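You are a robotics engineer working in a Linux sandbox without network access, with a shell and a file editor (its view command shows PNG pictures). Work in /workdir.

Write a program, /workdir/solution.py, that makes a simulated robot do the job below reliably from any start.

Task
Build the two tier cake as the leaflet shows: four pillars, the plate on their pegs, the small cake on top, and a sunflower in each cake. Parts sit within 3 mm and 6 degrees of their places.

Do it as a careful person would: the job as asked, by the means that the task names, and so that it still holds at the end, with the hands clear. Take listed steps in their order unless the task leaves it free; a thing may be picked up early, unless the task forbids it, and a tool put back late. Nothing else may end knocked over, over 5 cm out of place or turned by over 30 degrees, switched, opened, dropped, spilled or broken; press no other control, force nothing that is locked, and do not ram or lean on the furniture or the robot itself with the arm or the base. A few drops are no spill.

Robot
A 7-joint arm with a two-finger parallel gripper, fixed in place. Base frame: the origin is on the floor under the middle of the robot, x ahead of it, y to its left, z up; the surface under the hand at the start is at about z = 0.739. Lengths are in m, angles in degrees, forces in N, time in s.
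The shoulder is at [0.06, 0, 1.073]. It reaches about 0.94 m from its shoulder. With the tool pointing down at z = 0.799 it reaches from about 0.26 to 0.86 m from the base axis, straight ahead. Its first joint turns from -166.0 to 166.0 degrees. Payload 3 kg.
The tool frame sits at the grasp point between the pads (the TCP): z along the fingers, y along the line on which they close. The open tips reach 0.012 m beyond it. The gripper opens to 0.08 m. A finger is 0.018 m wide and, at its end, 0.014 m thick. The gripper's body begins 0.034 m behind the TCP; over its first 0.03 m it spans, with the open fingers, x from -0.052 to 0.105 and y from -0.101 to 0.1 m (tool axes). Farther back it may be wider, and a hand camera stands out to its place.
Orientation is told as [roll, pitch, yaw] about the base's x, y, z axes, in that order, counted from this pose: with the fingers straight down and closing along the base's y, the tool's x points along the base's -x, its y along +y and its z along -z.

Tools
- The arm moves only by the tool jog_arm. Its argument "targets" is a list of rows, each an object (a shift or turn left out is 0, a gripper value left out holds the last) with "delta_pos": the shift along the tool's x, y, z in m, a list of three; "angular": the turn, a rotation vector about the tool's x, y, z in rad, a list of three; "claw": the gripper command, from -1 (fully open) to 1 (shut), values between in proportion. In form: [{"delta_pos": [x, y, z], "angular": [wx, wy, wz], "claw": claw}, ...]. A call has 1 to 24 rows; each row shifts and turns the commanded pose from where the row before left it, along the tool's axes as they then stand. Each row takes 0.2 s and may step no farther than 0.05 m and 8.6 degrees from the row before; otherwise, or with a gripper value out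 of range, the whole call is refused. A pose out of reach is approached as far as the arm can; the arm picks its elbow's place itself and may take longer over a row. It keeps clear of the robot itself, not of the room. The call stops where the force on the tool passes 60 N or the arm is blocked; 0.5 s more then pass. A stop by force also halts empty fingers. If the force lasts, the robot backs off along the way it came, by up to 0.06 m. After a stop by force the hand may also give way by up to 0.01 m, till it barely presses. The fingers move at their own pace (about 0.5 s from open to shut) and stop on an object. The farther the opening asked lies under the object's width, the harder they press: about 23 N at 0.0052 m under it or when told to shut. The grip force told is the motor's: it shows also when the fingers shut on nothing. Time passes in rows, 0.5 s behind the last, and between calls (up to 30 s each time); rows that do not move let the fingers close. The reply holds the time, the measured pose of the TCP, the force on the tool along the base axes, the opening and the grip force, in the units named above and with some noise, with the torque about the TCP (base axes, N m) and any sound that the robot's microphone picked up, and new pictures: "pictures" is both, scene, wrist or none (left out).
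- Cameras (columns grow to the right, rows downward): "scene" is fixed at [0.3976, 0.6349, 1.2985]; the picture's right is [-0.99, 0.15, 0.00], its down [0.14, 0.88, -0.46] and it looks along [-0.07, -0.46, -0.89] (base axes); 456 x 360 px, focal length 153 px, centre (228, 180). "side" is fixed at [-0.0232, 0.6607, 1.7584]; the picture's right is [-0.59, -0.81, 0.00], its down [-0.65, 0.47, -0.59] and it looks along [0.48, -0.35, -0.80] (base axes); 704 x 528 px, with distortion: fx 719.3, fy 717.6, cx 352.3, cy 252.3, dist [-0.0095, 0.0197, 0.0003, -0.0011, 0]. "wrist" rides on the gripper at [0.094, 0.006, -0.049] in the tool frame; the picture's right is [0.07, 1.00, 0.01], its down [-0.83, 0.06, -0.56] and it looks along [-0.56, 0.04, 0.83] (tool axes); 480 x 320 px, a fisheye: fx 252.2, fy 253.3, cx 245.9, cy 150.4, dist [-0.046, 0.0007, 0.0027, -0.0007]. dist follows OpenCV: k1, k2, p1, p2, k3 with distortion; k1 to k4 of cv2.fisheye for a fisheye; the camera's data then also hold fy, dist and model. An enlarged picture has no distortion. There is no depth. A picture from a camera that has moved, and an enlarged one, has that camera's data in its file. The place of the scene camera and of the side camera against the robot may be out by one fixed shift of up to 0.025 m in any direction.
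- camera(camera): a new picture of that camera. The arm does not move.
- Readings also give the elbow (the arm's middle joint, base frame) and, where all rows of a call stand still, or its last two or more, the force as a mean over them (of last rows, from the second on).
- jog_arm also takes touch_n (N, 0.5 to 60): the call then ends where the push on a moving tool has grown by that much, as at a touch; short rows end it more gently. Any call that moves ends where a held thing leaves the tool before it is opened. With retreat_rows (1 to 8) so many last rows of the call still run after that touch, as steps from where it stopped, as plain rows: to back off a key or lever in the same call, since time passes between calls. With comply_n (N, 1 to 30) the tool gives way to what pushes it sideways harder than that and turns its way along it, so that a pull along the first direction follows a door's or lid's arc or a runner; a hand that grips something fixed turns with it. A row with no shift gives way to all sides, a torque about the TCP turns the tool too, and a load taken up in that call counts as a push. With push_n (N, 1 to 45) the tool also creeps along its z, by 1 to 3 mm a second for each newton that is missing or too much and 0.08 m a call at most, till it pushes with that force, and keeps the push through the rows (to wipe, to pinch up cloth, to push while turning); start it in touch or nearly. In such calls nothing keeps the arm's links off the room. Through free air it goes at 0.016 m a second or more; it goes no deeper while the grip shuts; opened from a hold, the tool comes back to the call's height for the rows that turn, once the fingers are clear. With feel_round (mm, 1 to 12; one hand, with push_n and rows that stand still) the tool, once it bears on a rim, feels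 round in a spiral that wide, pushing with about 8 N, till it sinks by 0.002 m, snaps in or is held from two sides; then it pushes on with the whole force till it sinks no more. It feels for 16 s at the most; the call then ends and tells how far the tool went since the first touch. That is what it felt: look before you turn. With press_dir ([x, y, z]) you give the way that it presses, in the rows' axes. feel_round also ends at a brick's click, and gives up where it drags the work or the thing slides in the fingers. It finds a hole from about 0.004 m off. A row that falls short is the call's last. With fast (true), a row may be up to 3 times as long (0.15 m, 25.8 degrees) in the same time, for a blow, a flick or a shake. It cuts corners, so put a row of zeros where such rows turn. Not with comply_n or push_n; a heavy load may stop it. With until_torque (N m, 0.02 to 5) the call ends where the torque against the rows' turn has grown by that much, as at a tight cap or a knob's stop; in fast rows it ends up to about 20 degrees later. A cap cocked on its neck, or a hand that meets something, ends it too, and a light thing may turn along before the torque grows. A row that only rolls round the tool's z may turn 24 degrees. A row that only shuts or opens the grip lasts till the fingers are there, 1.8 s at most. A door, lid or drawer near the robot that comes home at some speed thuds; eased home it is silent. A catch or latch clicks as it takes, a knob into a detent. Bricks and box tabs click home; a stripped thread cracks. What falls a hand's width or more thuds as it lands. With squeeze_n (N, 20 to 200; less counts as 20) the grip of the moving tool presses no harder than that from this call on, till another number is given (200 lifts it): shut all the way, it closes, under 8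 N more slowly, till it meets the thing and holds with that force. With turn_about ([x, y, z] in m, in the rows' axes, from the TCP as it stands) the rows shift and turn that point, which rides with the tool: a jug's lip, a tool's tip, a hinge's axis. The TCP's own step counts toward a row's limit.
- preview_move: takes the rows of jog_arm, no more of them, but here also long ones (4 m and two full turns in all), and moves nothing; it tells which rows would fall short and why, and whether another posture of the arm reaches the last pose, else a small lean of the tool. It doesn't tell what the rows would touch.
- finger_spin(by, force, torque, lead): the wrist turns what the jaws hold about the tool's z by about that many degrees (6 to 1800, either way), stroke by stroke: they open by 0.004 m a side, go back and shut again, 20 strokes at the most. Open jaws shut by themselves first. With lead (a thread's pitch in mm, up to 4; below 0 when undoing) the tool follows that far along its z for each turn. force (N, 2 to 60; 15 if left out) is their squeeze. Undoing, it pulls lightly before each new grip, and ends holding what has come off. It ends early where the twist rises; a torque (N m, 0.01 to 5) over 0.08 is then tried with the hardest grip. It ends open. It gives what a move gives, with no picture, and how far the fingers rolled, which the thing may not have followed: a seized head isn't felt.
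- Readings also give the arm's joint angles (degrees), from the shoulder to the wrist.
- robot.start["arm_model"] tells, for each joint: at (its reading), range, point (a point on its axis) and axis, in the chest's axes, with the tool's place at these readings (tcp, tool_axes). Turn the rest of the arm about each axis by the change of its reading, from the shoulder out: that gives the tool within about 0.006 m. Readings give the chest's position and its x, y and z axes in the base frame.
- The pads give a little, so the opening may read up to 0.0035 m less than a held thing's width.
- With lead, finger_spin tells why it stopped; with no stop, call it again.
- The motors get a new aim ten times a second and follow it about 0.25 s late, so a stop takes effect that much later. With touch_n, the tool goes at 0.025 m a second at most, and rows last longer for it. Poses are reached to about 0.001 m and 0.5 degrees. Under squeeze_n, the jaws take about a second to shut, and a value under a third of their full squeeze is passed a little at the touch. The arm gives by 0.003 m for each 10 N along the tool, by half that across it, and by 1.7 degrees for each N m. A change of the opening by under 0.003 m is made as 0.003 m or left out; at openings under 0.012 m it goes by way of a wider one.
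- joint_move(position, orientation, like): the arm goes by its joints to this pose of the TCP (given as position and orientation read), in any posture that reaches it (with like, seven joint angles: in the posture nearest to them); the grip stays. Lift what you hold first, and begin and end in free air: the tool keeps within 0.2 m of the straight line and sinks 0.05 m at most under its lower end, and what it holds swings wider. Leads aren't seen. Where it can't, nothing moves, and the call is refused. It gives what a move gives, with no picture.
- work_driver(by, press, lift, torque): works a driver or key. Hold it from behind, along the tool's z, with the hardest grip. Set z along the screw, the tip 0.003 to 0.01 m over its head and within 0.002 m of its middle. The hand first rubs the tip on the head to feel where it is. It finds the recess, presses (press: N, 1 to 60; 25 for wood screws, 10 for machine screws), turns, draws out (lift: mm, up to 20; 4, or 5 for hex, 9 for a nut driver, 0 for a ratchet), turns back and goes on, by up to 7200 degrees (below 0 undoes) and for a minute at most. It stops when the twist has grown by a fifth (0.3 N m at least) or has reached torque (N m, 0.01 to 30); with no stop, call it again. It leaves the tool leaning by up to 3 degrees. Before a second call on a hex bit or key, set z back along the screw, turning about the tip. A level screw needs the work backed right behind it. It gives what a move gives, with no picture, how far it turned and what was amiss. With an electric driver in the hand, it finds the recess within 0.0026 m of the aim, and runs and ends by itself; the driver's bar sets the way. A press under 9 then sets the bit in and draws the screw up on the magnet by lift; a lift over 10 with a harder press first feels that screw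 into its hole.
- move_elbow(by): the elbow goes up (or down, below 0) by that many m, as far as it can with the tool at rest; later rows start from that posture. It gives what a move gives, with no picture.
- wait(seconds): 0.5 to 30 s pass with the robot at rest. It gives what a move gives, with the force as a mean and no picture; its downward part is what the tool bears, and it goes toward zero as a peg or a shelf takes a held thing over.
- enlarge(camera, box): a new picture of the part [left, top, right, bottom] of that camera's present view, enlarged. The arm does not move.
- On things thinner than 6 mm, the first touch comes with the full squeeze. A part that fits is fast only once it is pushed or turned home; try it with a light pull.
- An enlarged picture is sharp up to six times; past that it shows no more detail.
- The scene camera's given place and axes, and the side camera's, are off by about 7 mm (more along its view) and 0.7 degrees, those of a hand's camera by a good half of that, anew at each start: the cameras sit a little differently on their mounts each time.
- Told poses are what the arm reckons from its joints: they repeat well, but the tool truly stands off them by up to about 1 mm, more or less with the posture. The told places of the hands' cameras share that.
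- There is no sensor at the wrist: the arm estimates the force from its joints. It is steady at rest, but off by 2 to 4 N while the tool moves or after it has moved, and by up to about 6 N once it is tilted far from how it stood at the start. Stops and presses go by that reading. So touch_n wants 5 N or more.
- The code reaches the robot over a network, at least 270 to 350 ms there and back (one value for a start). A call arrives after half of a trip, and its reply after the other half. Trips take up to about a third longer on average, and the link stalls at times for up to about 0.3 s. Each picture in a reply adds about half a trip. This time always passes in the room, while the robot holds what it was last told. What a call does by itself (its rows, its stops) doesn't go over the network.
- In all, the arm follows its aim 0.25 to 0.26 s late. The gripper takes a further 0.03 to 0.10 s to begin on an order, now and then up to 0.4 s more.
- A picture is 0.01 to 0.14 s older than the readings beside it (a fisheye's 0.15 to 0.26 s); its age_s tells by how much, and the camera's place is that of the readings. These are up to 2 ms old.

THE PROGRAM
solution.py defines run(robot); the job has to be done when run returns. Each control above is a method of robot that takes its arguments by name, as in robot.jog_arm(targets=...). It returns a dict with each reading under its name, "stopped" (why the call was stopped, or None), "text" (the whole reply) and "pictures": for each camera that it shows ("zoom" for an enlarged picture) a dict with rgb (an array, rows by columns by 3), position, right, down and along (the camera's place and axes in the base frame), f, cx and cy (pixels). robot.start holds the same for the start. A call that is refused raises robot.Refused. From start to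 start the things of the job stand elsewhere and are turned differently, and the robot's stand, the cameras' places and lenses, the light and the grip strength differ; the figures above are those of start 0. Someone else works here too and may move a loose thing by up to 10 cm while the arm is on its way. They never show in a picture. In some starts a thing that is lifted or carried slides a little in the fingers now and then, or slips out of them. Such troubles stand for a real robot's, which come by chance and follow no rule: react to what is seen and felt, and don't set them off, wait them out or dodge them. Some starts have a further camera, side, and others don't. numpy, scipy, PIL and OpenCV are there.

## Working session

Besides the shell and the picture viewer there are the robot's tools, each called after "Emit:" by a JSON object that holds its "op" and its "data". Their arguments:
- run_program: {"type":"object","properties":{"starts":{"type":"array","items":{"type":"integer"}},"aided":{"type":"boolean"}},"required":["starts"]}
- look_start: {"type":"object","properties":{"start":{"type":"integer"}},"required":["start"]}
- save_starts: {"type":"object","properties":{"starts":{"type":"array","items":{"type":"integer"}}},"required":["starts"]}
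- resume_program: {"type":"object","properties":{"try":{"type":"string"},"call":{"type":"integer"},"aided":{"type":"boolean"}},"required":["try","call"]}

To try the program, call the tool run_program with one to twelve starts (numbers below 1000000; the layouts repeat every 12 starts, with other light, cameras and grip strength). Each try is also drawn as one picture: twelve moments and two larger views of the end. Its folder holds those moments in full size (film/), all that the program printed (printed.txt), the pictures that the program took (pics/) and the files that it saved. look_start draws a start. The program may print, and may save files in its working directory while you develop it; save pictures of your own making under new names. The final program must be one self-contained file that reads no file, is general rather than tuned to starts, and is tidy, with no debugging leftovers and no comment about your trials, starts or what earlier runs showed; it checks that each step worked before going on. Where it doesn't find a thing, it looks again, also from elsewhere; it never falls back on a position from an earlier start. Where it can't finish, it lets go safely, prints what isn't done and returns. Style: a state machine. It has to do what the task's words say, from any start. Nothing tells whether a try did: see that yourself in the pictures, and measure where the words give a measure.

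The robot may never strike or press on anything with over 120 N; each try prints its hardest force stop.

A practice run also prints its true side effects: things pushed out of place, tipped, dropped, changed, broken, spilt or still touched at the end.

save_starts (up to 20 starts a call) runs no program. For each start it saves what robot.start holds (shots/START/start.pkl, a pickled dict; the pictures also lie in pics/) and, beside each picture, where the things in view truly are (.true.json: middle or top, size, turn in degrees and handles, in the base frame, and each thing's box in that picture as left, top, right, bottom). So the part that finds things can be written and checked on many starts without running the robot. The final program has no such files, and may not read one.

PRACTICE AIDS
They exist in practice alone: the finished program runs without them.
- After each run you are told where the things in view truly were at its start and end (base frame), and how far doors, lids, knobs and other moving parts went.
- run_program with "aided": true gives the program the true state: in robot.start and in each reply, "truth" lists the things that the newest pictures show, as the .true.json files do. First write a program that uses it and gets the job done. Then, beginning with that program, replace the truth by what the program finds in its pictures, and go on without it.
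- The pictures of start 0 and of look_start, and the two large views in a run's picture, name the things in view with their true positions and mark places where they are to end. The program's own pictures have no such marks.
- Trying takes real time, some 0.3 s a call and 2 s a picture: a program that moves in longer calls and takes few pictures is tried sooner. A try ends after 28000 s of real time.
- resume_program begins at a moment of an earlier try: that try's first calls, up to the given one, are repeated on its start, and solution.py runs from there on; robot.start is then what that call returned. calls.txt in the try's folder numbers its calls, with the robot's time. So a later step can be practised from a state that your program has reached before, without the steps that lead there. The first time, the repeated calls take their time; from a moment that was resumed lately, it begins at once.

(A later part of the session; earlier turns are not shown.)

```bash
cd /workdir && cat src/07_job.py
```

```text
# -------------------------------------------------------------------------------- state machine

class Job:
    """Each state is a method that returns the next state; a Trouble leads to RECOVER."""
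    TRIES = 8          # troubles allowed for one step
    GOOD = 0.5         # the least quality of a fit that is believed
    HOVER = 0.075      # how far over its seat a part is brought
    CLEAR = 0.31       # at this height over the table the hand passes over everything

    def __init__(self, robot):
        self.robot = robot
        self.arm = Arm(robot)
        self.eye = Eye(robot, self.arm)
        self.table, self.scale = 0.739, 1.0
        self.cake = None      # the top of the large cake's tube, with x toward a socket
        self.chart = None
        self.spots = {}       # kind -> rough poses of the loose parts
        self.built = {}       # step -> the part's pose on the large cake
        self.kind = FLOWER    # the kind of the part to be picked
        self.part = None      # its pose
        self.held = None      # the pose of the held part in the tool frame
        self.shape = ()       # the held part's outlines
        self.turn = 0.0       # how far round its seat the held part goes down
        self.lost = None      # where the part was when it left the hand
        self.shunned = []     # the grips of this step that should not be tried again
        self.troubles = self.nudges = 0

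    def run(self):
        state = self.unhook
        while state:
            try:
                state = state()
            except (Trouble, self.robot.Refused) as trouble:
                print(f"{state.__name__}: {trouble}")
                self.troubles += 1
                state = self.recover if self.troubles <= self.TRIES and self.step else self.finish

    @property
    def step(self):
        return next((step for step in STEPS if step not in self.built), None)

    @property
    def onward(self):
        return self.turn_over if self.kind is OVERTURNED else self.carry

    # ----- states

    def unhook(self):
        """UNHOOK: an arm that stands behind the robot's own mast comes round over its shoulder."""
        if bearing(self.arm.pose.p) > 90 * DEG and not self.arm.can_follow(self.path(from_stance(1, 0.45, 1.12))):
            for angle, radius, z in ((178, 0.42, 1.2), (178, 0.1, 1.33), (60, 0.1, 1.33), (60, 0.38, 1.2)):
                self.travel(from_stance(angle * DEG, radius, z))
        return self.survey

    def survey(self):
        """SURVEY: looks round until the large cake shows."""
        views, start = [], min(bearing(np.array(self.robot.start["position"])), 52 * DEG)
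        for turn in (0, 28, 56, -28, 84, -56, 112, -84):
            self.travel(from_stance(min(start + turn * DEG, 108 * DEG), 0.38, self.table + 0.38))
            views.append(self.eye.look())
            self.chart = Chart(views, self.table, self.scale)
            for spot in self.chart.large_cakes() if len(views) > 2 else ():
                if self.find_large_cake(spot):
                    return self.calibrate
        raise Trouble("the large cake is not in sight")

    def calibrate(self):
        """CALIBRATE: views the sockets from many sides, for the cake's pose and the camera's own."""
        views = []
        for twist, roll, pitch, aside, height in (
                (0, 0, 0, 0.12, 0.17), (-75, 0, 0, 0, 0.11), (0, 24, 0, 0, 0.12), (0, 0, 0, -0.11, 0.15),
                (0, 0, 24, 0, 0.13), (0, -24, 0, 0, 0.12), (90, 0, 0, 0, 0.1), (170, 0, 0, 0, 0.11),
                (80, 0, 0, 0.1, 0.2)):
            attitude = yaw(bearing(self.cake.p) + twist * DEG) @ rotation(np.array([roll, pitch, 0]) * DEG)
            self.travel(Pose(self.cake.p + attitude @ (0.02, aside, height), attitude @ FINGERS_DOWN))
            views.append(self.eye.look(self.cake.outward(0.08 * circle(12)), 0.005))
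            found, self.scale, self.eye.mount = calibrate(views, self.cake, self.scale, self.eye.mount)
            self.cake = found.pose
            if agreement([trace for trace in found.traces if trace.view is views[-1]]) < self.GOOD:
                raise Trouble("the views of the large cake do not agree")
        outward = bearing(self.cake.p)
        self.cake = Pose(self.cake.p, yaw(outward + wrap(self.cake.heading - outward, np.pi / 2)))
        self.table = self.cake.p[2] - LARGE_CAKE_HEIGHT * self.scale
        return self.sweep

    def sweep(self):
        """SWEEP: charts the table along two arcs; along other ones after each trouble."""
        turns = bearing(self.cake.p) + np.linspace(-55, 55, 6 + self.troubles % 3) * DEG
        turns = (turns - max(0, turns.max() - 108 * DEG))[::self.sides(self.cake.p)[1]]
        inner = (0.38, 0.35, 0.32, 0.42)[self.troubles % 4]
        views = []
        for radius, turn in (*product([inner], turns), *product([inner + 0.2], turns[::-1])):
            self.travel(from_stance(turn, radius, self.table + 0.38))
            views.append(self.eye.look())
        self.chart = Chart(views, self.table, self.scale)
        if self.troubles and not any(map(self.find_large_cake, self.chart.large_cakes() + [self.cake.p])):
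            print("the top of the large cake does not show as it should")
        for kind, points in zip((FLOWER, PILLAR, PLATE, SMALL_CAKE), self.chart.loose_parts(self.cake.p)):
            wanted = sum(step.kind is kind for step in STEPS if step not in self.built)
            self.spots[kind] = [Pose(point - kind.middle * self.scale * UP)
                                for point in sorted(points[:wanted], key=reach) + points[wanted:]]
        if self.lost:
            self.spots[self.step.kind].append(self.lost)
            self.spots[self.step.kind].sort(key=lambda spot: norm((spot.p - self.lost.p)[:2]))
        return self.find

    def find(self):
        """FIND: looks at the likely spots, one by one, until the next part shows at one."""
        spots = self.spots[self.step.kind]
        filled = [step for step in self.built if step.kind is self.step.kind]
        while spots:
            if self.inspect(spots.pop(0)) and not any(self.sits(step, self.part, 10 * MM) for step in filled):
                self.turn = self.part.heading - self.cake.heading
                round_post = self.step is CAKE_STEP and norm(self.part.p - self.seat().p) < 14 * MM
                return self.verify if round_post or self.sits(self.step, self.part, 2 * MM) else self.pick
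        raise Trouble(f"no {self.step.kind.name} is in sight")

    def pick(self):
        """PICK: looks once more from just above the part, grips it and lifts it clear."""
        kind, arm = self.kind, self.arm
        grip = self.choose_grip()
        arm.set_gap(self.opening)
        self.travel(self.before(grip))
        view = self.eye.look(kind.hull(self.part, self.scale), 0.008)
        found = fit_part(kind, self.scale, self.part, [view], [1.5, 1.5, 0.03, 0.3, 0.3, 1], 6,
                         kind.pivot(self.part, self.scale))
        if found.quality < 0.8 * self.GOOD or norm(found.pose.p - self.part.p) > 5 * MM:
            raise Trouble(f"the {kind.name} is no longer where it was")
        grip, self.part = found.pose @ self.part.inverse() @ grip, found.pose
        if arm.slide(grip, 0.015, touch_n=9):
            self.shunned.append(grip)
            raise Trouble(f"the hand met something on its way to the {kind.name}")
        arm.settle(grip, within=0.7 * MM)
        arm.close_on(kind.width * self.scale - kind.pinch, kind.force)
        if kind is SMALL_CAKE:   # it keeps a dent there
            self.shunned.append(grip)
        if not arm.holds():
            raise Trouble(f"the fingers did not meet the {kind.name}")
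        self.held, self.shape = arm.pose.inverse() @ self.part, kind.close_shape(self.part, self.scale, view)
        self.expect(arm.slide(arm.pose.shifted(0.05 * UP), 0.03))
        return self.onward

    def turn_over(self):
        """TURN OVER: chooses where to lay an overturned flower on its side, so that its heart is free."""
        terrain, laid = self.terrain(), laying_down(self.held, self.scale)
        tools = [Pose(clearing, yaw(angle * DEG)) @ laid
                 for clearing in self.chart.clearings for angle in range(0, 360, 15)]
        options = [(self.awkwardness(tool, terrain) + 2 * norm(tool.p - self.part.p), tool) for tool in tools]
        self.part = self.best_pose(options) @ self.held
        return self.set_down

    def carry(self):
        """CARRY: brings the part over its seat, and sees that the cake is still there."""
        self.check_grip()
        self.turn = self.choose_turn()
        self.check_cake(self.seated(self.HOVER))
        self.travel(self.seated(self.HOVER))
        self.check_grip()
        return self.insert

    def insert(self):
        """INSERT: lowers the part slowly into its seat; where it meets a rim, tries close beside."""
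        arm, depth, short = self.arm, self.step.depth * self.scale, -self.kind.press * self.scale
        self.expect(arm.slide(self.seated(depth + 12 * MM), 0.04))
        self.check_grip()
        for beside in (np.zeros(3), *(1.8 * MM * circle(6))):
            mouth = self.seated(depth + 2 * MM).shifted(beside)
            if not arm.slide(mouth, 0.01, touch_n=9):
                arm.settle(mouth, self.held.p)
                arm.slide(self.seated(short).shifted(beside), 0.005, touch_n=7)
            self.check_grip()
            left = (arm.pose @ self.held).p[2] - self.seat().p[2] - max(short, 0)
            if left < 0.55 * depth:
                return self.release
        raise Trouble(f"the {self.kind.name} does not go home")

    def release(self):
        """RELEASE: opens and draws the hand back."""
        self.let_go()
        return self.verify

    def verify(self):
        """VERIFY: measures the part in its seat, and where the cake now stands."""
        step, views = self.step, self.top_views()
        # The soft ring shows less exactly than it sits once it lies flat round its post.
        freedom, within = (0.3, 4 * MM) if step is CAKE_STEP else (4, 2.8 * MM)
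        found = fit_part(step.kind, self.scale, self.seat(), views, [2, 2, freedom, freedom, freedom, 3], 8)
        self.part, seen = found.pose, found.quality > self.GOOD
        if step is CAKE_STEP and seen and self.nudges < 2 and not self.sits(step, self.part, 1.9 * MM):
            return self.nudge
        self.cake = self.locate_cake([self.cake], views, 8) or self.cake
        if not (seen and self.sits(step, self.part, within)):
            raise Trouble(f"the {step.kind.name} does not sit in its place")
        self.built[step] = Pose(step.seat * self.scale, yaw(found.pose.heading - self.cake.heading))
        self.troubles, self.lost, self.shunned = 0, None, []
        print(f"done: {step.name}")
        return self.find if self.step else self.finish

    def nudge(self):
        """NUDGE: shut fingers push the small cake, which has play round its post, to the middle."""
        self.nudges += 1
        terrain, off = self.terrain(), self.part.p - self.seat().p
        side = Pose(self.seat().p, yaw(np.arctan2(off[1], off[0])))
        flank = np.array([60 * self.scale + 9, 0, 24]) * MM
        tools = [side @ Pose(flank, yaw(half) @ FINGERS_DOWN) for half in (0, np.pi)]
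        tool = self.best_pose([(self.awkwardness(tool, terrain), tool) for tool in tools])
        beside = tool.shifted(10 * MM * side.R @ X)
        self.arm.set_gap(self.arm.JAW_STEP)
        self.travel(beside.shifted(0.09 * UP))
        if not self.arm.slide(beside, 0.025, touch_n=9):
            self.arm.slide(tool, 0.005, touch_n=7)
        self.expect(self.arm.follow([beside] + line(beside, beside.shifted(0.09 * UP), 0.01)))
        return self.verify

    def recover(self):
        """RECOVER: backs off; tries once more with a part that is still held, or takes stock anew."""
        if self.held and self.arm.holds():
            self.arm.slide(self.arm.pose.shifted(0.04 * UP), 0.02)
            return self.onward if self.troubles % 2 else self.set_down
        self.let_go()
        if self.spots:
            return self.sweep
        self.cake, self.scale, self.eye.mount = None, 1.0, Pose()
        return self.survey

    def set_down(self):
        """SET DOWN: puts the held part where it was picked, or where it is to be turned over."""
        grip = self.part @ self.held.inverse()
        self.travel(grip.shifted(0.06 * UP))
        self.arm.slide(grip, 0.008, touch_n=7)
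        if norm(self.arm.pose.p - grip.p) > 0.025:
            self.shunned.append(grip)
            raise Trouble(f"there is no room to set the {self.kind.name} down")
        self.let_go()
        return self.sweep

    def finish(self):
        """FINISH: takes the empty hand away, and tells what is left undone."""
        with suppress(Trouble, self.robot.Refused):
            if self.held and self.arm.holds():
                self.set_down()
        with suppress(Trouble, self.robot.Refused):
            if self.step:
                self.let_go()
            self.travel(from_stance(bearing(self.arm.pose.p), 0.36, self.table + 0.42))
        undone = [step.name for step in STEPS if step not in self.built]
        print("not done: " + ", ".join(undone) if undone else "the cake is built")

    # ----- seeing

    def landmarks(self):
        """The outlines that show on top of what is built so far, the middle one first."""
        shapes = {step: placed(step.kind.shape, Pose(step.seat, pose.R)) for step, pose in self.built.items()}
        if PLATE_STEP in shapes:
            return shapes[PLATE_STEP][:1] if CAKE_STEP in shapes else shapes[PLATE_STEP]
        return sum((shapes.get(step) or placed(SOCKET if step.kind is PILLAR else TUBE, Pose(step.seat * (1, 1, 0)))
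                    for step in LOWER_STEPS), ())

    def locate_cake(self, guesses, views, within, rise=0.03):
        """The pose of the large cake by its landmarks, or None; rise is how unsure its height is."""
        for view in views if CAKE_STEP in self.built else ():
            view.screen(SMALL_CAKE.hull(guesses[0] @ self.built[CAKE_STEP], self.scale))
        found = fit(self.landmarks(), self.scale, guesses, views, [20, 20, rise, 0.03, 0.03, 5], within)
        return Pose(found.pose.p, yaw(found.pose.heading)) if found.quality > self.GOOD else None

    def find_large_cake(self, spot):
        """Looks down on the large cake at a rough spot; tells whether its pose was found."""
        top = np.r_[spot[:2], self.table + LARGE_CAKE_HEIGHT * self.scale]
        self.travel(from_stance(bearing(top), reach(top) + 0.04, self.table + self.CLEAR))
        view = self.eye.look(top + 0.12 * circle(12))
        top = fit(self.landmarks()[:1], self.scale, [Pose(top)], [view], [50, 50] + [0.03] * 4, 45).pose.p
        heading, shares = (self.cake.heading, [0]) if self.cake else (0, [-0.08, -0.04, 0, 0.04, 0.08])
        guesses = [Pose(top + share * (top - view.pose.p), yaw(heading + angle * DEG))
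                   for share in shares for angle in range(-45, 45, 3)]
        found = self.locate_cake(guesses, [view], 3, 0.03 if self.cake else 20)
        self.cake = found or self.cake
        return found is not None

    def top_views(self):
        """Two views of all that stands on the large cake, from either side."""
        top = np.r_[self.cake.p[:2], self.seat().p[2] + self.kind.height * self.scale]
        points = np.vstack([self.kind.hull(self.seat(), self.scale), self.cake.outward(0.08 * circle(12))])
        views = []
        for side in self.sides(top):
            self.travel(from_stance(bearing(top) + side * 0.06 / reach(top), reach(top), top[2] + 0.12))
            views.append(self.eye.look(points, 0.008))
        return views

    def sides(self, point):
        """Left and right of a point, the nearer side first."""
        return (-1, 1) if bearing(self.arm.pose.p) < bearing(point) else (1, -1)

    def inspect(self, spot):
        """Looks at a rough pose from two sides; tells whether the next part lies there, and notes how."""
        kind = self.step.kind
        middle = kind.pivot(spot, self.scale)
        around = norm(kind.hull(spot, self.scale) - middle.p).max()
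        for beyond in (-0.08, 0.06):   # what shows only doubtfully at a slant is viewed from above
            views, radius = [], np.clip(reach(middle.p) + beyond, 0.36, 0.74 + beyond / 2)
            for side in self.sides(middle.p):
                angle = min(bearing(middle.p), 110 * DEG - 0.12 / radius) + side * 0.12 / radius
                self.travel(from_stance(angle, radius, max(self.table + self.CLEAR, middle.p[2] + 0.18)))
                views.append(self.eye.look(middle.p[None], around + 0.025))
            self.kind, found = fit_loose(kind, self.scale, middle, views)
            if not 0.25 < found.quality < 0.6:
                break
        self.part = found.pose
        return found.quality > self.GOOD

    def check_grip(self):
        """Sees that the part is still held, and measures how it sits in the fingers."""
        kind, arm = self.kind, self.arm
        view = self.eye.look(kind.hull(arm.pose @ self.held, self.scale), 0.006)
        for shape in (self.shape, kind.shape):   # a seat hides some of the details
            found = fit_held(kind, shape, self.scale, self.held, view, arm.gap + arm.PAD_GIVE * arm.squeeze)
            if found.quality > 0.8 * self.GOOD and arm.holds():
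                self.held = view.tool.inverse() @ found.pose
                return
        raise Trouble(f"the {kind.name} is not in the hand as it was")

    def check_cake(self, near):
        """Looks past the held part at the cake, from a tool pose as near the given one as will do."""
        points = self.cake.outward(np.vstack([solid.hull() for solid in self.landmarks()]) * self.scale)
        held = self.kind.hull(self.held, self.scale)
        free = np.zeros(self.eye.lens.size[::-1], np.uint8)
        free[5:230, 20:-20] = 1
        cv2.fillConvexPoly(free, cv2.convexHull(self.eye.pixels(Pose(), held).astype(np.int32)), 0)

        def merit(shift):
            tool = near.shifted(shift)
            if not 0.33 < reach(tool.p) < reach(near.p) + 0.05 or strain(tool) > strain(near) + 0.5:
                return -np.inf
            pixels = self.eye.pixels(tool, points).astype(int).clip(0, self.eye.lens.size - 1)
            return min(free[pixels[:, 1], pixels[:, 0]].mean(), 0.55) - norm(shift)

        self.travel(near.shifted(max(lattice((-0.2, -0.2, 0), (0.2, 0.2, 0.15), 0.051), key=merit)))
        view = self.eye.look(points, 0.005)
        view.screen(view.tool.outward(held))
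        found = self.locate_cake([self.cake], [view], 8)
        if found is None:
            raise Trouble("the large cake is no longer where it was")
        if norm(found.p - self.cake.p) > 2 * MM:   # less is within the error of one slanted view
            self.cake = found

    # ----- planning and moving

    @property
    def opening(self):
        return self.kind.width * self.scale + self.kind.slack

    def seat(self, turn=None):
        return self.cake @ Pose(self.step.seat * self.scale, yaw(self.turn if turn is None else turn))

    def sits(self, step, pose, within):
        return norm(self.cake.inward(pose.p) - step.seat * self.scale) < within and pose.tilt < 5.5 * DEG

    def seated(self, above=0.0):
        """The tool pose that holds the part so far above its seat."""
        return (self.seat() @ self.held.inverse()).shifted(above * UP)

    @staticmethod
    def before(tool):
        """Where the hand stands before it reaches in, and after it has let go."""
        return tool @ Pose(0.07 * unit((UP - tool.axis) @ tool.R * (1, 0, 1)))

    def terrain(self):
        hulls = [kind.hull(spot, self.scale) for kind, spots in self.spots.items() for spot in spots
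                 if norm((spot.p - self.cake.p)[:2]) > 0.16]
        if self.cake:
            hulls += [self.cake.outward(LARGE_CAKE_BODY.hull() * self.scale)]
            hulls += [step.kind.hull(self.cake @ pose, self.scale) for step, pose in self.built.items()]
        return Terrain(self.chart, hulls)

    def awkwardness(self, tool, terrain):
        unlike = [norm(tool.outward(HAND) - grip.outward(HAND)).max() for grip in self.shunned]
        return strain(tool) + terrain.crowding(tool, self.opening) + 4 * ramp(np.array(unlike), 0.1, 0).sum()

    def turns(self, held, terrain):
        """The ways round in which a part held so can be seated, as (cost, turn), the best first."""
        return sorted((self.awkwardness(self.seat(turn) @ held.inverse(), terrain), turn)
                      for turn in np.linspace(0, 2 * np.pi, self.kind.turns, endpoint=False))

    def best_pose(self, options):
        """Of (cost, tool pose), the cheapest pose that the arm can get to."""
        for cost, tool in sorted(options, key=lambda option: option[0]):
            if cost < np.inf and self.arm.can_follow(self.path(self.before(tool)) + [tool]):
                return tool
        raise Trouble(f"the arm does not reach far enough for the {self.kind.name}")

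    def choose_grip(self):
        """The grip that is easiest to take, and to put the part down with."""
        terrain = self.terrain()
        options = [(self.awkwardness(tool, terrain) + cost, tool)
                   for tool, cost in grips(self.kind, self.part, self.scale, self.table)]
        if self.kind is OVERTURNED:
            return self.best_pose([(cost + 500 * laying_down(tool.inverse() @ self.part, self.scale).p[2], tool)
                                   for cost, tool in options])
        return self.best_pose([(cost + 0.5 * self.turns(tool.inverse() @ self.part, terrain)[0][0], tool)
                               for cost, tool in sorted(options, key=lambda option: option[0])[:16]])

    def choose_turn(self):
        for cost, turn in self.turns(self.held, self.terrain()):
            tool = self.seat(turn) @ self.held.inverse()
            if cost < np.inf and self.arm.can_follow(self.path(tool.shifted(self.HOVER * UP)) + [tool]):
                return turn
        raise Trouble(f"the {self.kind.name} cannot be seated as it is held")

    def path(self, goal):
        """The lowest route to the goal on which the hand and its load keep clear."""
        start, stride = self.arm.pose, 0.022 if self.held else 0.045
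        if self.chart is None:
            return route(start, goal, goal.p[2], stride)
        points = [HAND, *finger_hulls(self.arm.gap)]
        points = np.vstack(points + ([self.kind.hull(self.held, self.scale)] if self.held else []))
        terrain = self.terrain()
        ends = [(end.p, terrain.room(end.outward(points)) - 2 * MM) for end in (start, goal)]

        def clear(pose):
            wanted = min(0.025, *(room + 0.5 * max(0, norm((pose.p - p)[:2]) - 0.02) for p, room in ends))
            return terrain.room(pose.outward(points)) > wanted

        for height in (0, *np.arange(max(start.p[2], goal.p[2]), self.table + 0.42, 0.025)):
            path = route(start, goal, height, stride)
            if all(clear(pose) for a, b in zip(path, path[1:]) for pose in line(a, b, 0.02)):
                break
        return path

    def travel(self, goal):
        off = self.arm.pose.inverse() @ goal
        if norm(off.p) > 4 * MM or norm(rotation_vector(off.R)) > 1.5 * DEG:
            self.expect(self.arm.follow(self.path(goal)))
            self.arm.raise_elbow()

    def let_go(self):
        """Opens the fingers and draws them back."""
        if self.held:
            self.lost, self.held = self.arm.pose @ self.held, None
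        self.arm.set_gap(max(self.opening, self.arm.gap))
        if self.arm.pose.p[2] < self.table + self.CLEAR:
            self.expect(self.arm.slide(self.before(self.arm.pose), 0.04))

    @staticmethod
    def expect(stopped):
        if stopped:
            raise Trouble(f"the arm was stopped: {stopped}")


def run(robot):
    Job(robot).run()
```

Emit:
{"op": "run_program", "data": {"starts": [160,161,162,163,164,165,166,167,168,169,170,171], "aided": false}}

```text
start 160: the program ran to its end; ended at 771 s after 445 calls; force stops 0; side effects: none; picture: runs/068_start160/film.png
truly, at the start (base frame, m): large lemon ring cake middle [0.342, 0.462, 0.779], turned -9.0 degrees; white cake pillar middle [0.063, 0.554, 0.786], turned -100.0 degrees; white cake pillar middle [0.102, 0.587, 0.786], turned -93.0 degrees; white cake pillar middle [0.142, 0.62, 0.786], turned -42.0 degrees; white cake pillar middle [0.181, 0.653, 0.786], turned 56.0 degrees; sunflower pick middle [-0.078, 0.668, 0.757], turned 119.0 degrees; white separator plate middle [0.629, 0.292, 0.75], turned -54.0 degrees; red velvet top tier middle [0.505, 0.143, 0.788], turned -23.0 degrees; sunflower pick middle [0.095, 0.822, 0.757], turned 95.0 degrees; pillar block middle [0.122, 0.603, 0.751], turned -50.0 degrees; flower block middle [0.101, 0.717, 0.76], turned 130.0 degrees
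truly, at the end (base frame, m): large lemon ring cake middle [0.343, 0.462, 0.779], turned -9.0 degrees; white cake pillar middle [0.392, 0.498, 0.842], turned -145.0 degrees; white cake pillar middle [0.306, 0.512, 0.842], turned -117.0 degrees; white cake pillar middle [0.378, 0.412, 0.842], turned -84.0 degrees; white cake pillar middle [0.293, 0.426, 0.842], turned 46.0 degrees; sunflower pick middle [0.343, 0.462, 0.818], turned 89.0 degrees; white separator plate middle [0.343, 0.462, 0.901], turned -9.0 degrees; red velvet top tier middle [0.344, 0.461, 0.917], turned 14.0 degrees; sunflower pick middle [0.342, 0.462, 0.937], turned -74.0 degrees
done: sunflower in the large cake
done: far pillar
done: left pillar
done: right pillar
done: near pillar
done: plate on the pillars
done: small cake on the plate
done: sunflower in the small cake
the cake is built

start 161: the program ran to its end; ended at 784 s after 443 calls; force stops 0; side effects: none; picture: runs/068_start161/film.png
truly, at the start (base frame, m): large lemon ring cake middle [0.56, 0.161, 0.785], turned -82.0 degrees; white cake pillar middle [0.422, 0.411, 0.792], turned -175.0 degrees; white cake pillar middle [0.47, 0.39, 0.792], turned 141.0 degrees; white cake pillar middle [0.518, 0.369, 0.792], turned -17.0 degrees; white cake pillar middle [0.566, 0.349, 0.792], turned 94.0 degrees; sunflower pick middle [0.484, 0.63, 0.763], turned -163.0 degrees; white separator plate middle [0.608, -0.203, 0.756], turned 174.0 degrees; red velvet top tier middle [0.374, -0.219, 0.795], turned -65.0 degrees; sunflower pick middle [0.686, 0.495, 0.763], turned 14.0 degrees
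truly, at the end (base frame, m): large lemon ring cake middle [0.56, 0.161, 0.785], turned -82.0 degrees; white cake pillar middle [0.598, 0.211, 0.849], turned 161.0 degrees; white cake pillar middle [0.51, 0.199, 0.849], turned 119.0 degrees; white cake pillar middle [0.61, 0.124, 0.849], turned -59.0 degrees; white cake pillar middle [0.523, 0.111, 0.849], turned -49.0 degrees; sunflower pick middle [0.561, 0.161, 0.825], turned 161.0 degrees; white separator plate middle [0.561, 0.162, 0.91], turned -172.0 degrees; red velvet top tier middle [0.561, 0.16, 0.926], turned -17.0 degrees; sunflower pick middle [0.561, 0.163, 0.947], turned -126.0 degrees
done: sunflower in the large cake
done: far pillar
done: left pillar
done: right pillar
done: near pillar
done: plate on the pillars
done: small cake on the plate
done: sunflower in the small cake
the cake is built

start 162: the program ran to its end; ended at 751 s after 436 calls; force stops 0; side effects: none; picture: runs/068_start162/film.png
truly, at the start (base frame, m): large lemon ring cake middle [0.436, 0.236, 0.782], turned -172.0 degrees; white cake pillar middle [0.415, 0.485, 0.789], turned -175.0 degrees; white cake pillar middle [0.467, 0.491, 0.789], turned 3.0 degrees; white cake pillar middle [0.519, 0.497, 0.789], turned 46.0 degrees; white cake pillar middle [0.571, 0.502, 0.789], turned 15.0 degrees; sunflower pick middle [0.4, 0.672, 0.76], turned 160.0 degrees; white separator plate middle [0.549, -0.029, 0.753], turned 33.0 degrees; red velvet top tier middle [0.396, -0.114, 0.792], turned 161.0 degrees; sunflower pick middle [0.596, 0.669, 0.754], turned -124.0 degrees; round riser middle [0.382, -0.126, 0.749], turned -103.0 degrees; leaflet middle [0.814, 0.005, 0.86], turned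 -79.0 degrees
truly, at the end (base frame, m): large lemon ring cake middle [0.436, 0.236, 0.782], turned -172.0 degrees; white cake pillar middle [0.474, 0.286, 0.846], turned 164.0 degrees; white cake pillar middle [0.385, 0.273, 0.846], turned -8.0 degrees; white cake pillar middle [0.486, 0.198, 0.846], turned 23.0 degrees; white cake pillar middle [0.398, 0.186, 0.846], turned -7.0 degrees; sunflower pick middle [0.437, 0.236, 0.822], turned 139.0 degrees; white separator plate middle [0.436, 0.236, 0.907], turned 98.0 degrees; red velvet top tier middle [0.436, 0.234, 0.923], turned -151.0 degrees; sunflower pick middle [0.437, 0.236, 0.944], turned 86.0 degrees
done: sunflower in the large cake
done: far pillar
done: left pillar
done: right pillar
done: near pillar
done: plate on the pillars
done: small cake on the plate
done: sunflower in the small cake
the cake is built

start 163: the program ran to its end; ended at 788 s after 444 calls; force stops 0; side effects: none; picture: runs/068_start163/film.png
truly, at the start (base frame, m): large lemon ring cake middle [0.566, -0.349, 0.788], turned -128.0 degrees; white cake pillar middle [0.647, -0.092, 0.795], turned -64.0 degrees; white cake pillar middle [0.686, -0.131, 0.795], turned 144.0 degrees; white cake pillar middle [0.725, -0.169, 0.795], turned 120.0 degrees; white cake pillar middle [0.764, -0.208, 0.795], turned 52.0 degrees; sunflower pick middle [0.812, 0.024, 0.765], turned 153.0 degrees; white separator plate middle [0.37, -0.57, 0.758], turned -139.0 degrees; red velvet top tier middle [0.23, -0.453, 0.796], turned -80.0 degrees; sunflower pick middle [0.942, -0.121, 0.765], turned 17.0 degrees; pillar block middle [0.705, -0.15, 0.758], turned -135.0 degrees
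truly, at the end (base frame, m): large lemon ring cake middle [0.566, -0.349, 0.788], turned -128.0 degrees; white cake pillar middle [0.632, -0.342, 0.855], turned -84.0 degrees; white cake pillar middle [0.559, -0.284, 0.855], turned 135.0 degrees; white cake pillar middle [0.574, -0.415, 0.855], turned 98.0 degrees; white cake pillar middle [0.501, -0.357, 0.855], turned 30.0 degrees; sunflower pick middle [0.567, -0.349, 0.83], turned 108.0 degrees; white separator plate middle [0.567, -0.349, 0.919], turned -128.0 degrees; red velvet top tier middle [0.567, -0.351, 0.936], turned -45.0 degrees; sunflower pick middle [0.567, -0.349, 0.958], turned 142.0 degrees
done: sunflower in the large cake
done: far pillar
done: left pillar
done: right pillar
done: near pillar
done: plate on the pillars
done: small cake on the plate
done: sunflower in the small cake
the cake is built

start 164: the program ran to its end; ended at 1034 s after 601 calls; force stops 0; side effects: none; picture: runs/068_start164/film.png
truly, at the start (base frame, m): large lemon ring cake middle [0.514, 0.272, 0.792], turned -135.0 degrees; white cake pillar middle [0.293, 0.404, 0.799], turned -131.0 degrees; white cake pillar middle [0.333, 0.437, 0.799], turned 141.0 degrees; white cake pillar middle [0.372, 0.47, 0.799], turned 125.0 degrees; white cake pillar middle [0.412, 0.503, 0.799], turned 166.0 degrees; sunflower pick middle [0.171, 0.545, 0.775], turned 42.0 degrees; white separator plate middle [0.792, 0.126, 0.764], turned -57.0 degrees; red velvet top tier middle [0.598, 0.046, 0.802], turned 180.0 degrees; sunflower pick middle [0.493, 0.665, 0.771], turned -103.0 degrees; pillar block middle [0.353, 0.453, 0.764], turned -50.0 degrees; flower block middle [0.197, 0.519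, 0.764], turned -19.0 degrees
truly, at the end (base frame, m): large lemon ring cake middle [0.514, 0.272, 0.792], turned -135.0 degrees; white cake pillar middle [0.576, 0.272, 0.855], turned -160.0 degrees; white cake pillar middle [0.515, 0.335, 0.855], turned 110.0 degrees; white cake pillar middle [0.514, 0.211, 0.855], turned 93.0 degrees; white cake pillar middle [0.453, 0.272, 0.855], turned 150.0 degrees; sunflower pick middle [0.515, 0.273, 0.832], turned 75.0 degrees; white separator plate middle [0.514, 0.272, 0.916], turned -45.0 degrees; red velvet top tier middle [0.514, 0.274, 0.931], turned -166.0 degrees; sunflower pick middle [0.515, 0.272, 0.952], turned 110.0 degrees
carry: the arm was stopped: stopped in row 20: the held thing left the tool; the commanded pose is now the measured one
done: sunflower in the large cake
done: far pillar
done: left pillar
done: right pillar
done: near pillar
pick: the arm was stopped: stopped in row 9: the held thing left the tool; the commanded pose is now the measured one
done: plate on the pillars
done: small cake on the plate
done: sunflower in the small cake
the cake is built

start 165: the program ran to its end; ended at 797 s after 469 calls; force stops 0; side effects: none; picture: runs/068_start165/film.png
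truly, at the start (base frame, m): large lemon ring cake middle [0.595, 0.141, 0.784], turned -98.0 degrees; white cake pillar middle [0.393, 0.366, 0.79], turned -67.0 degrees; white cake pillar middle [0.443, 0.359, 0.79], turned -132.0 degrees; white cake pillar middle [0.494, 0.352, 0.79], turned 30.0 degrees; white cake pillar middle [0.544, 0.344, 0.79], turned -17.0 degrees; sunflower pick middle [0.376, 0.478, 0.762], turned -104.0 degrees; white separator plate middle [0.636, -0.137, 0.755], turned -81.0 degrees; red velvet top tier middle [0.447, -0.283, 0.794], turned -56.0 degrees; sunflower pick middle [0.695, 0.581, 0.762], turned -8.0 degrees; pillar block middle [0.468, 0.355, 0.756], turned -98.0 degrees
truly, at the end (base frame, m): large lemon ring cake middle [0.595, 0.141, 0.784], turned -98.0 degrees; white cake pillar middle [0.644, 0.178, 0.846], turned -90.0 degrees; white cake pillar middle [0.557, 0.189, 0.846], turned -154.0 degrees; white cake pillar middle [0.632, 0.092, 0.846], turned -8.0 degrees; white cake pillar middle [0.546, 0.104, 0.846], turned -24.0 degrees; sunflower pick middle [0.595, 0.141, 0.823], turned -154.0 degrees; white separator plate middle [0.595, 0.14, 0.906], turned -8.0 degrees; red velvet top tier middle [0.595, 0.141, 0.921], turned -21.0 degrees; sunflower pick middle [0.595, 0.141, 0.941], turned 155.0 degrees
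done: sunflower in the large cake
done: far pillar
done: left pillar
done: right pillar
done: near pillar
done: plate on the pillars
done: small cake on the plate
done: sunflower in the small cake
the cake is built

start 166: the program ran to its end; ended at 1256 s after 685 calls; force stops 0; side effects: none; picture: runs/068_start166/film.png
truly, at the start (base frame, m): large lemon ring cake middle [0.577, 0.217, 0.786], turned -110.0 degrees; white cake pillar middle [0.467, 0.437, 0.793], turned 42.0 degrees; white cake pillar middle [0.52, 0.439, 0.793], turned 103.0 degrees; white cake pillar middle [0.573, 0.441, 0.793], turned 85.0 degrees; white cake pillar middle [0.627, 0.443, 0.793], turned -151.0 degrees; sunflower pick middle [0.481, 0.674, 0.764], turned 177.0 degrees; white separator plate middle [0.608, -0.085, 0.757], turned 100.0 degrees; red velvet top tier middle [0.42, -0.134, 0.794], turned 103.0 degrees; sunflower pick middle [0.692, 0.633, 0.764], turned 162.0 degrees; pillar block middle [0.547, 0.44, 0.757], turned -88.0 degrees; flower block middle [0.519, 0.571, 0.757], turned -59.0 degrees
truly, at the end (base frame, m): large lemon ring cake middle [0.577, 0.217, 0.786], turned -110.0 degrees; white cake pillar middle [0.467, 0.437, 0.793], turned 42.0 degrees; white cake pillar middle [0.52, 0.439, 0.793], turned 103.0 degrees; white cake pillar middle [0.573, 0.441, 0.793], turned 85.0 degrees; white cake pillar middle [0.627, 0.443, 0.793], turned -151.0 degrees; sunflower pick middle [0.519, 0.746, 0.758], turned -163.0 degrees; white separator plate middle [0.608, -0.085, 0.757], turned 100.0 degrees; red velvet top tier middle [0.42, -0.134, 0.794], turned 103.0 degrees; sunflower pick middle [0.692, 0.633, 0.764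], turned 162.0 degrees
pick: the arm was stopped: stopped in row 6: the held thing left the tool; the commanded pose is now the measured one
pick: the sunflower is no longer where it was
pick: the fingers did not meet the overturned sunflower
pick: the fingers did not meet the overturned sunflower
pick: the fingers did not meet the overturned sunflower
pick: the fingers did not meet the overturned sunflower
pick: the fingers did not meet the overturned sunflower
pick: the fingers did not meet the overturned sunflower
pick: the fingers did not meet the overturned sunflower
not done: sunflower in the large cake, far pillar, left pillar, right pillar, near pillar, plate on the pillars, small cake on the plate, sunflower in the small cake

start 167: the program ran to its end; ended at 1422 s after 833 calls; force stops 0; side effects: tc upper on the floor; picture: runs/068_start167/film.png
truly, at the start (base frame, m): large lemon ring cake middle [0.525, 0.382, 0.791], turned 50.0 degrees; white cake pillar middle [0.334, 0.538, 0.798], turned -14.0 degrees; white cake pillar middle [0.372, 0.577, 0.798], turned 149.0 degrees; white cake pillar middle [0.41, 0.616, 0.798], turned 171.0 degrees; white cake pillar middle [0.448, 0.655, 0.798], turned -81.0 degrees; sunflower pick middle [0.19, 0.596, 0.773], turned 93.0 degrees; white separator plate middle [0.808, 0.196, 0.761], turned -56.0 degrees; red velvet top tier middle [0.682, 0.059, 0.799], turned -51.0 degrees; sunflower pick middle [0.363, 0.776, 0.768], turned 156.0 degrees; pillar block middle [0.391, 0.597, 0.761], turned -44.0 degrees; flower block middle [0.226, 0.589, 0.761], turned -30.0 degrees
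truly, at the end (base frame, m): large lemon ring cake middle [0.525, 0.382, 0.791], turned 50.0 degrees; white cake pillar middle [0.59, 0.387, 0.858], turned -39.0 degrees; white cake pillar middle [0.519, 0.447, 0.858], turned 138.0 degrees; white cake pillar middle [0.53, 0.316, 0.858], turned 175.0 degrees; white cake pillar middle [0.459, 0.376, 0.858], turned -90.0 degrees; sunflower pick middle [0.525, 0.382, 0.833], turned 56.0 degrees; white separator plate middle [0.524, 0.381, 0.921], turned -40.0 degrees; red velvet top tier middle [0.613, 0.283, 0.031], turned -148.0 degrees; sunflower pick middle [0.363, 0.776, 0.768], turned 156.0 degrees
done: sunflower in the large cake
done: far pillar
done: left pillar
done: right pillar
done: near pillar
done: plate on the pillars
carry: the small cake is not in the hand as it was
find: no small cake is in sight
find: no small cake is in sight
find: no small cake is in sight
find: no small cake is in sight
find: no small cake is in sight
find: no small cake is in sight
find: no small cake is in sight
find: no small cake is in sight
not done: small cake on the plate, sunflower in the small cake

start 168: the program ran to its end; ended at 1155 s after 653 calls; force stops 0; side effects: none; picture: runs/068_start168/film.png
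truly, at the start (base frame, m): large lemon ring cake middle [0.454, 0.202, 0.789], turned -96.0 degrees; white cake pillar middle [0.306, 0.417, 0.796], turned 109.0 degrees; white cake pillar middle [0.358, 0.433, 0.796], turned -37.0 degrees; white cake pillar middle [0.41, 0.448, 0.796], turned -4.0 degrees; white cake pillar middle [0.462, 0.464, 0.796], turned 155.0 degrees; sunflower pick middle [0.585, 0.542, 0.766], turned 171.0 degrees; white separator plate middle [0.575, -0.087, 0.759], turned -82.0 degrees; red velvet top tier middle [0.386, -0.138, 0.797], turned 104.0 degrees; sunflower pick middle [0.571, 0.72, 0.766], turned -130.0 degrees; pillar block middle [0.384, 0.441, 0.759], turned -73.0 degrees
truly, at the end (base frame, m): large lemon ring cake middle [0.452, 0.2, 0.789], turned -96.0 degrees; white cake pillar middle [0.503, 0.24, 0.855], turned 72.0 degrees; white cake pillar middle [0.411, 0.25, 0.855], turned -58.0 degrees; white cake pillar middle [0.493, 0.148, 0.855], turned -23.0 degrees; white cake pillar middle [0.401, 0.158, 0.855], turned 133.0 degrees; sunflower pick middle [0.452, 0.2, 0.83], turned 111.0 degrees; white separator plate middle [0.452, 0.199, 0.919], turned -97.0 degrees; red velvet top tier middle [0.453, 0.198, 0.935], turned 137.0 degrees; sunflower pick middle [0.452, 0.199, 0.957], turned 28.0 degrees
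carry: the arm was stopped: stopped in row 14: the held thing left the tool; the commanded pose is now the measured one
carry: the sunflower is not in the hand as it was
done: sunflower in the large cake
done: far pillar
done: left pillar
done: right pillar
done: near pillar
done: plate on the pillars
done: small cake on the plate
done: sunflower in the small cake
the cake is built

start 169: the program ran to its end; ended at 1538 s after 909 calls; force stops 0; side effects: none; picture: runs/068_start169/film.png
truly, at the start (base frame, m): large lemon ring cake middle [0.258, 0.486, 0.792], turned -120.0 degrees; white cake pillar middle [0.016, 0.559, 0.799], turned 161.0 degrees; white cake pillar middle [0.043, 0.603, 0.799], turned -120.0 degrees; white cake pillar middle [0.071, 0.647, 0.799], turned 130.0 degrees; white cake pillar middle [0.098, 0.691, 0.799], turned 61.0 degrees; sunflower pick middle [-0.081, 0.785, 0.771], turned 35.0 degrees; white separator plate middle [0.593, 0.377, 0.764], turned -36.0 degrees; red velvet top tier middle [0.416, 0.163, 0.801], turned 147.0 degrees; sunflower pick middle [0.218, 0.854, 0.771], turned 47.0 degrees; round riser middle [0.425, 0.184, 0.76], turned -22.0 degrees
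truly, at the end (base frame, m): large lemon ring cake middle [0.258, 0.486, 0.792], turned -120.0 degrees; white cake pillar middle [0.242, 0.546, 0.855], turned 147.0 degrees; white cake pillar middle [0.198, 0.471, 0.855], turned -134.0 degrees; white cake pillar middle [0.318, 0.503, 0.855], turned 100.0 degrees; white cake pillar middle [0.274, 0.426, 0.855], turned 31.0 degrees; sunflower pick middle [0.259, 0.487, 0.832], turned -120.0 degrees; white separator plate middle [0.258, 0.486, 0.915], turned -30.0 degrees; red velvet top tier middle [0.26, 0.486, 0.931], turned -169.0 degrees; sunflower pick middle [0.171, 0.916, 0.765], turned 49.0 degrees
done: sunflower in the large cake
done: far pillar
done: left pillar
done: right pillar
done: near pillar
done: plate on the pillars
done: small cake on the plate
pick: the fingers did not meet the sunflower
pick: the arm does not reach far enough for the sunflower
pick: the arm does not reach far enough for the sunflower
pick: the arm does not reach far enough for the sunflower
pick: the arm does not reach far enough for the sunflower
pick: the arm does not reach far enough for the sunflower
pick: the arm does not reach far enough for the sunflower
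pick: the arm does not reach far enough for the sunflower
pick: the arm does not reach far enough for the sunflower
not done: sunflower in the small cake

start 170: the program ran to its end; ended at 846 s after 514 calls; force stops 0; side effects: none; picture: runs/068_start170/film.png
truly, at the start (base frame, m): large lemon ring cake middle [0.326, 0.396, 0.785], turned -67.0 degrees; white cake pillar middle [0.163, 0.547, 0.792], turned 34.0 degrees; white cake pillar middle [0.21, 0.573, 0.792], turned -147.0 degrees; white cake pillar middle [0.256, 0.6, 0.792], turned -168.0 degrees; white cake pillar middle [0.303, 0.626, 0.792], turned 162.0 degrees; sunflower pick middle [-0.034, 0.696, 0.762], turned 100.0 degrees; white separator plate middle [0.664, 0.132, 0.755], turned -113.0 degrees; red velvet top tier middle [0.47, 0.007, 0.793], turned -146.0 degrees; sunflower pick middle [0.07, 0.779, 0.762], turned 13.0 degrees; flower block middle [0.095, 0.652, 0.755], turned -52.0 degrees
truly, at the end (base frame, m): large lemon ring cake middle [0.326, 0.396, 0.785], turned -67.0 degrees; white cake pillar middle [0.35, 0.455, 0.85], turned 13.0 degrees; white cake pillar middle [0.266, 0.42, 0.85], turned -169.0 degrees; white cake pillar middle [0.386, 0.372, 0.85], turned 170.0 degrees; white cake pillar middle [0.302, 0.336, 0.85], turned 140.0 degrees; sunflower pick middle [0.326, 0.396, 0.825], turned 61.0 degrees; white separator plate middle [0.326, 0.396, 0.913], turned -67.0 degrees; red velvet top tier middle [0.327, 0.394, 0.929], turned -104.0 degrees; sunflower pick middle [0.325, 0.395, 0.95], turned -22.0 degrees
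done: sunflower in the large cake
done: far pillar
done: left pillar
done: right pillar
done: near pillar
pick: the plate is no longer where it was
done: plate on the pillars
done: small cake on the plate
done: sunflower in the small cake
the cake is built

start 171: the program ran to its end; ended at 741 s after 437 calls; force stops 0; side effects: none; picture: runs/068_start171/film.png
truly, at the start (base frame, m): large lemon ring cake middle [0.509, 0.147, 0.794], turned -76.0 degrees; white cake pillar middle [0.459, 0.395, 0.801], turned 86.0 degrees; white cake pillar middle [0.512, 0.399, 0.801], turned 40.0 degrees; white cake pillar middle [0.564, 0.404, 0.801], turned -35.0 degrees; white cake pillar middle [0.617, 0.408, 0.801], turned -79.0 degrees; sunflower pick middle [0.422, 0.501, 0.772], turned 175.0 degrees; white separator plate middle [0.621, -0.211, 0.765], turned 88.0 degrees; red velvet top tier middle [0.422, -0.186, 0.804], turned 169.0 degrees; sunflower pick middle [0.691, 0.61, 0.772], turned -104.0 degrees
truly, at the end (base frame, m): large lemon ring cake middle [0.509, 0.147, 0.794], turned -76.0 degrees; white cake pillar middle [0.542, 0.202, 0.859], turned 70.0 degrees; white cake pillar middle [0.454, 0.18, 0.859], turned 23.0 degrees; white cake pillar middle [0.564, 0.114, 0.859], turned -64.0 degrees; white cake pillar middle [0.476, 0.093, 0.859], turned -95.0 degrees; sunflower pick middle [0.509, 0.148, 0.835], turned 118.0 degrees; white separator plate middle [0.509, 0.148, 0.921], turned 104.0 degrees; red velvet top tier middle [0.51, 0.147, 0.938], turned -143.0 degrees; sunflower pick middle [0.509, 0.148, 0.958], turned 48.0 degrees
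done: sunflower in the large cake
done: far pillar
done: left pillar
done: right pillar
done: near pillar
done: plate on the pillars
done: small cake on the plate
done: sunflower in the small cake
the cake is built
```

```bash
cd /workdir && cp solution.py /workdir/dev/final_068.py && ls runs/068_start166 && ls runs/068_start166/pics | wc -l && ls runs/068_start166/pics | head -20 && sed -n 1,5p runs/068_start166/calls.txt | cut -c1-400; ls tools dev
```

```text
calls.txt
film
film.png
pics
printed.txt
solution.py
360
000_scene.json
000_scene.png
000_side.json
000_side.png
000_wrist.json
000_wrist.png
001_wrist.json
001_wrist.png
004_wrist.json
004_wrist.png
008_wrist.json
008_wrist.png
012_wrist.json
012_wrist.png
017_zoom.json
017_zoom.png
021_zoom.json
021_zoom.png
025_zoom.json
025_zoom.png
1 0.2 s camera
2 3.6 s jog_arm
3 4.9 s wait
4 5.3 s camera
5 8.0 s jog_arm
dev:
base.py
cache.py
cakeset.pkl
cakeset.py
col.py
d1.py
d10.py
d11.py
d12.py
d13.py
d14.py
d15.py
d16.py
d17.py
d18.py
d19.py
d2.py
d20.py
d21.py
d22.py
d23.py
d24.py
d3.py
d4.py
d5.py
d6.py
d7.py
d8.py
d9.py
e1.py
e10.py
e11.py
e12.py
e13.py
e14.py
e15.py
e16.py
e17.py
e18.py
e19.py
e2.py
e20.py
e21.py
e22.py
e23.py
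e24.py
e25.py
e26.py
e27.py
e28.py
e29.py
e3.py
e30.py
e31.py
e32.py
e33.py
e34.py
e35.py
e36.py
e37.py
e38.py
e39.py
e4.py
e40.py
e41.py
e42.py
e43.py
e5.py
e6.py
e7.py
e8.py
e9.py
fc.py
final_068.py
fit0.py
flowerset.pkl
hooks.py
insp.py
lib.py
prof.py
prof2.py
replay.py
smoke.py
stop.py
sw.py
sweeps.pkl
t1.py
t2.py
t3.py
t4.py
t5.py

tools:
boost.py
chart.py
closes.py
creep.py
drops.py
ed.py
endoff.py
final.py
flags.py
haz.py
heldtrue.py
lg
losses.py
mont.py
res.py
show.py
slides.py
summ.py
tp.py
```

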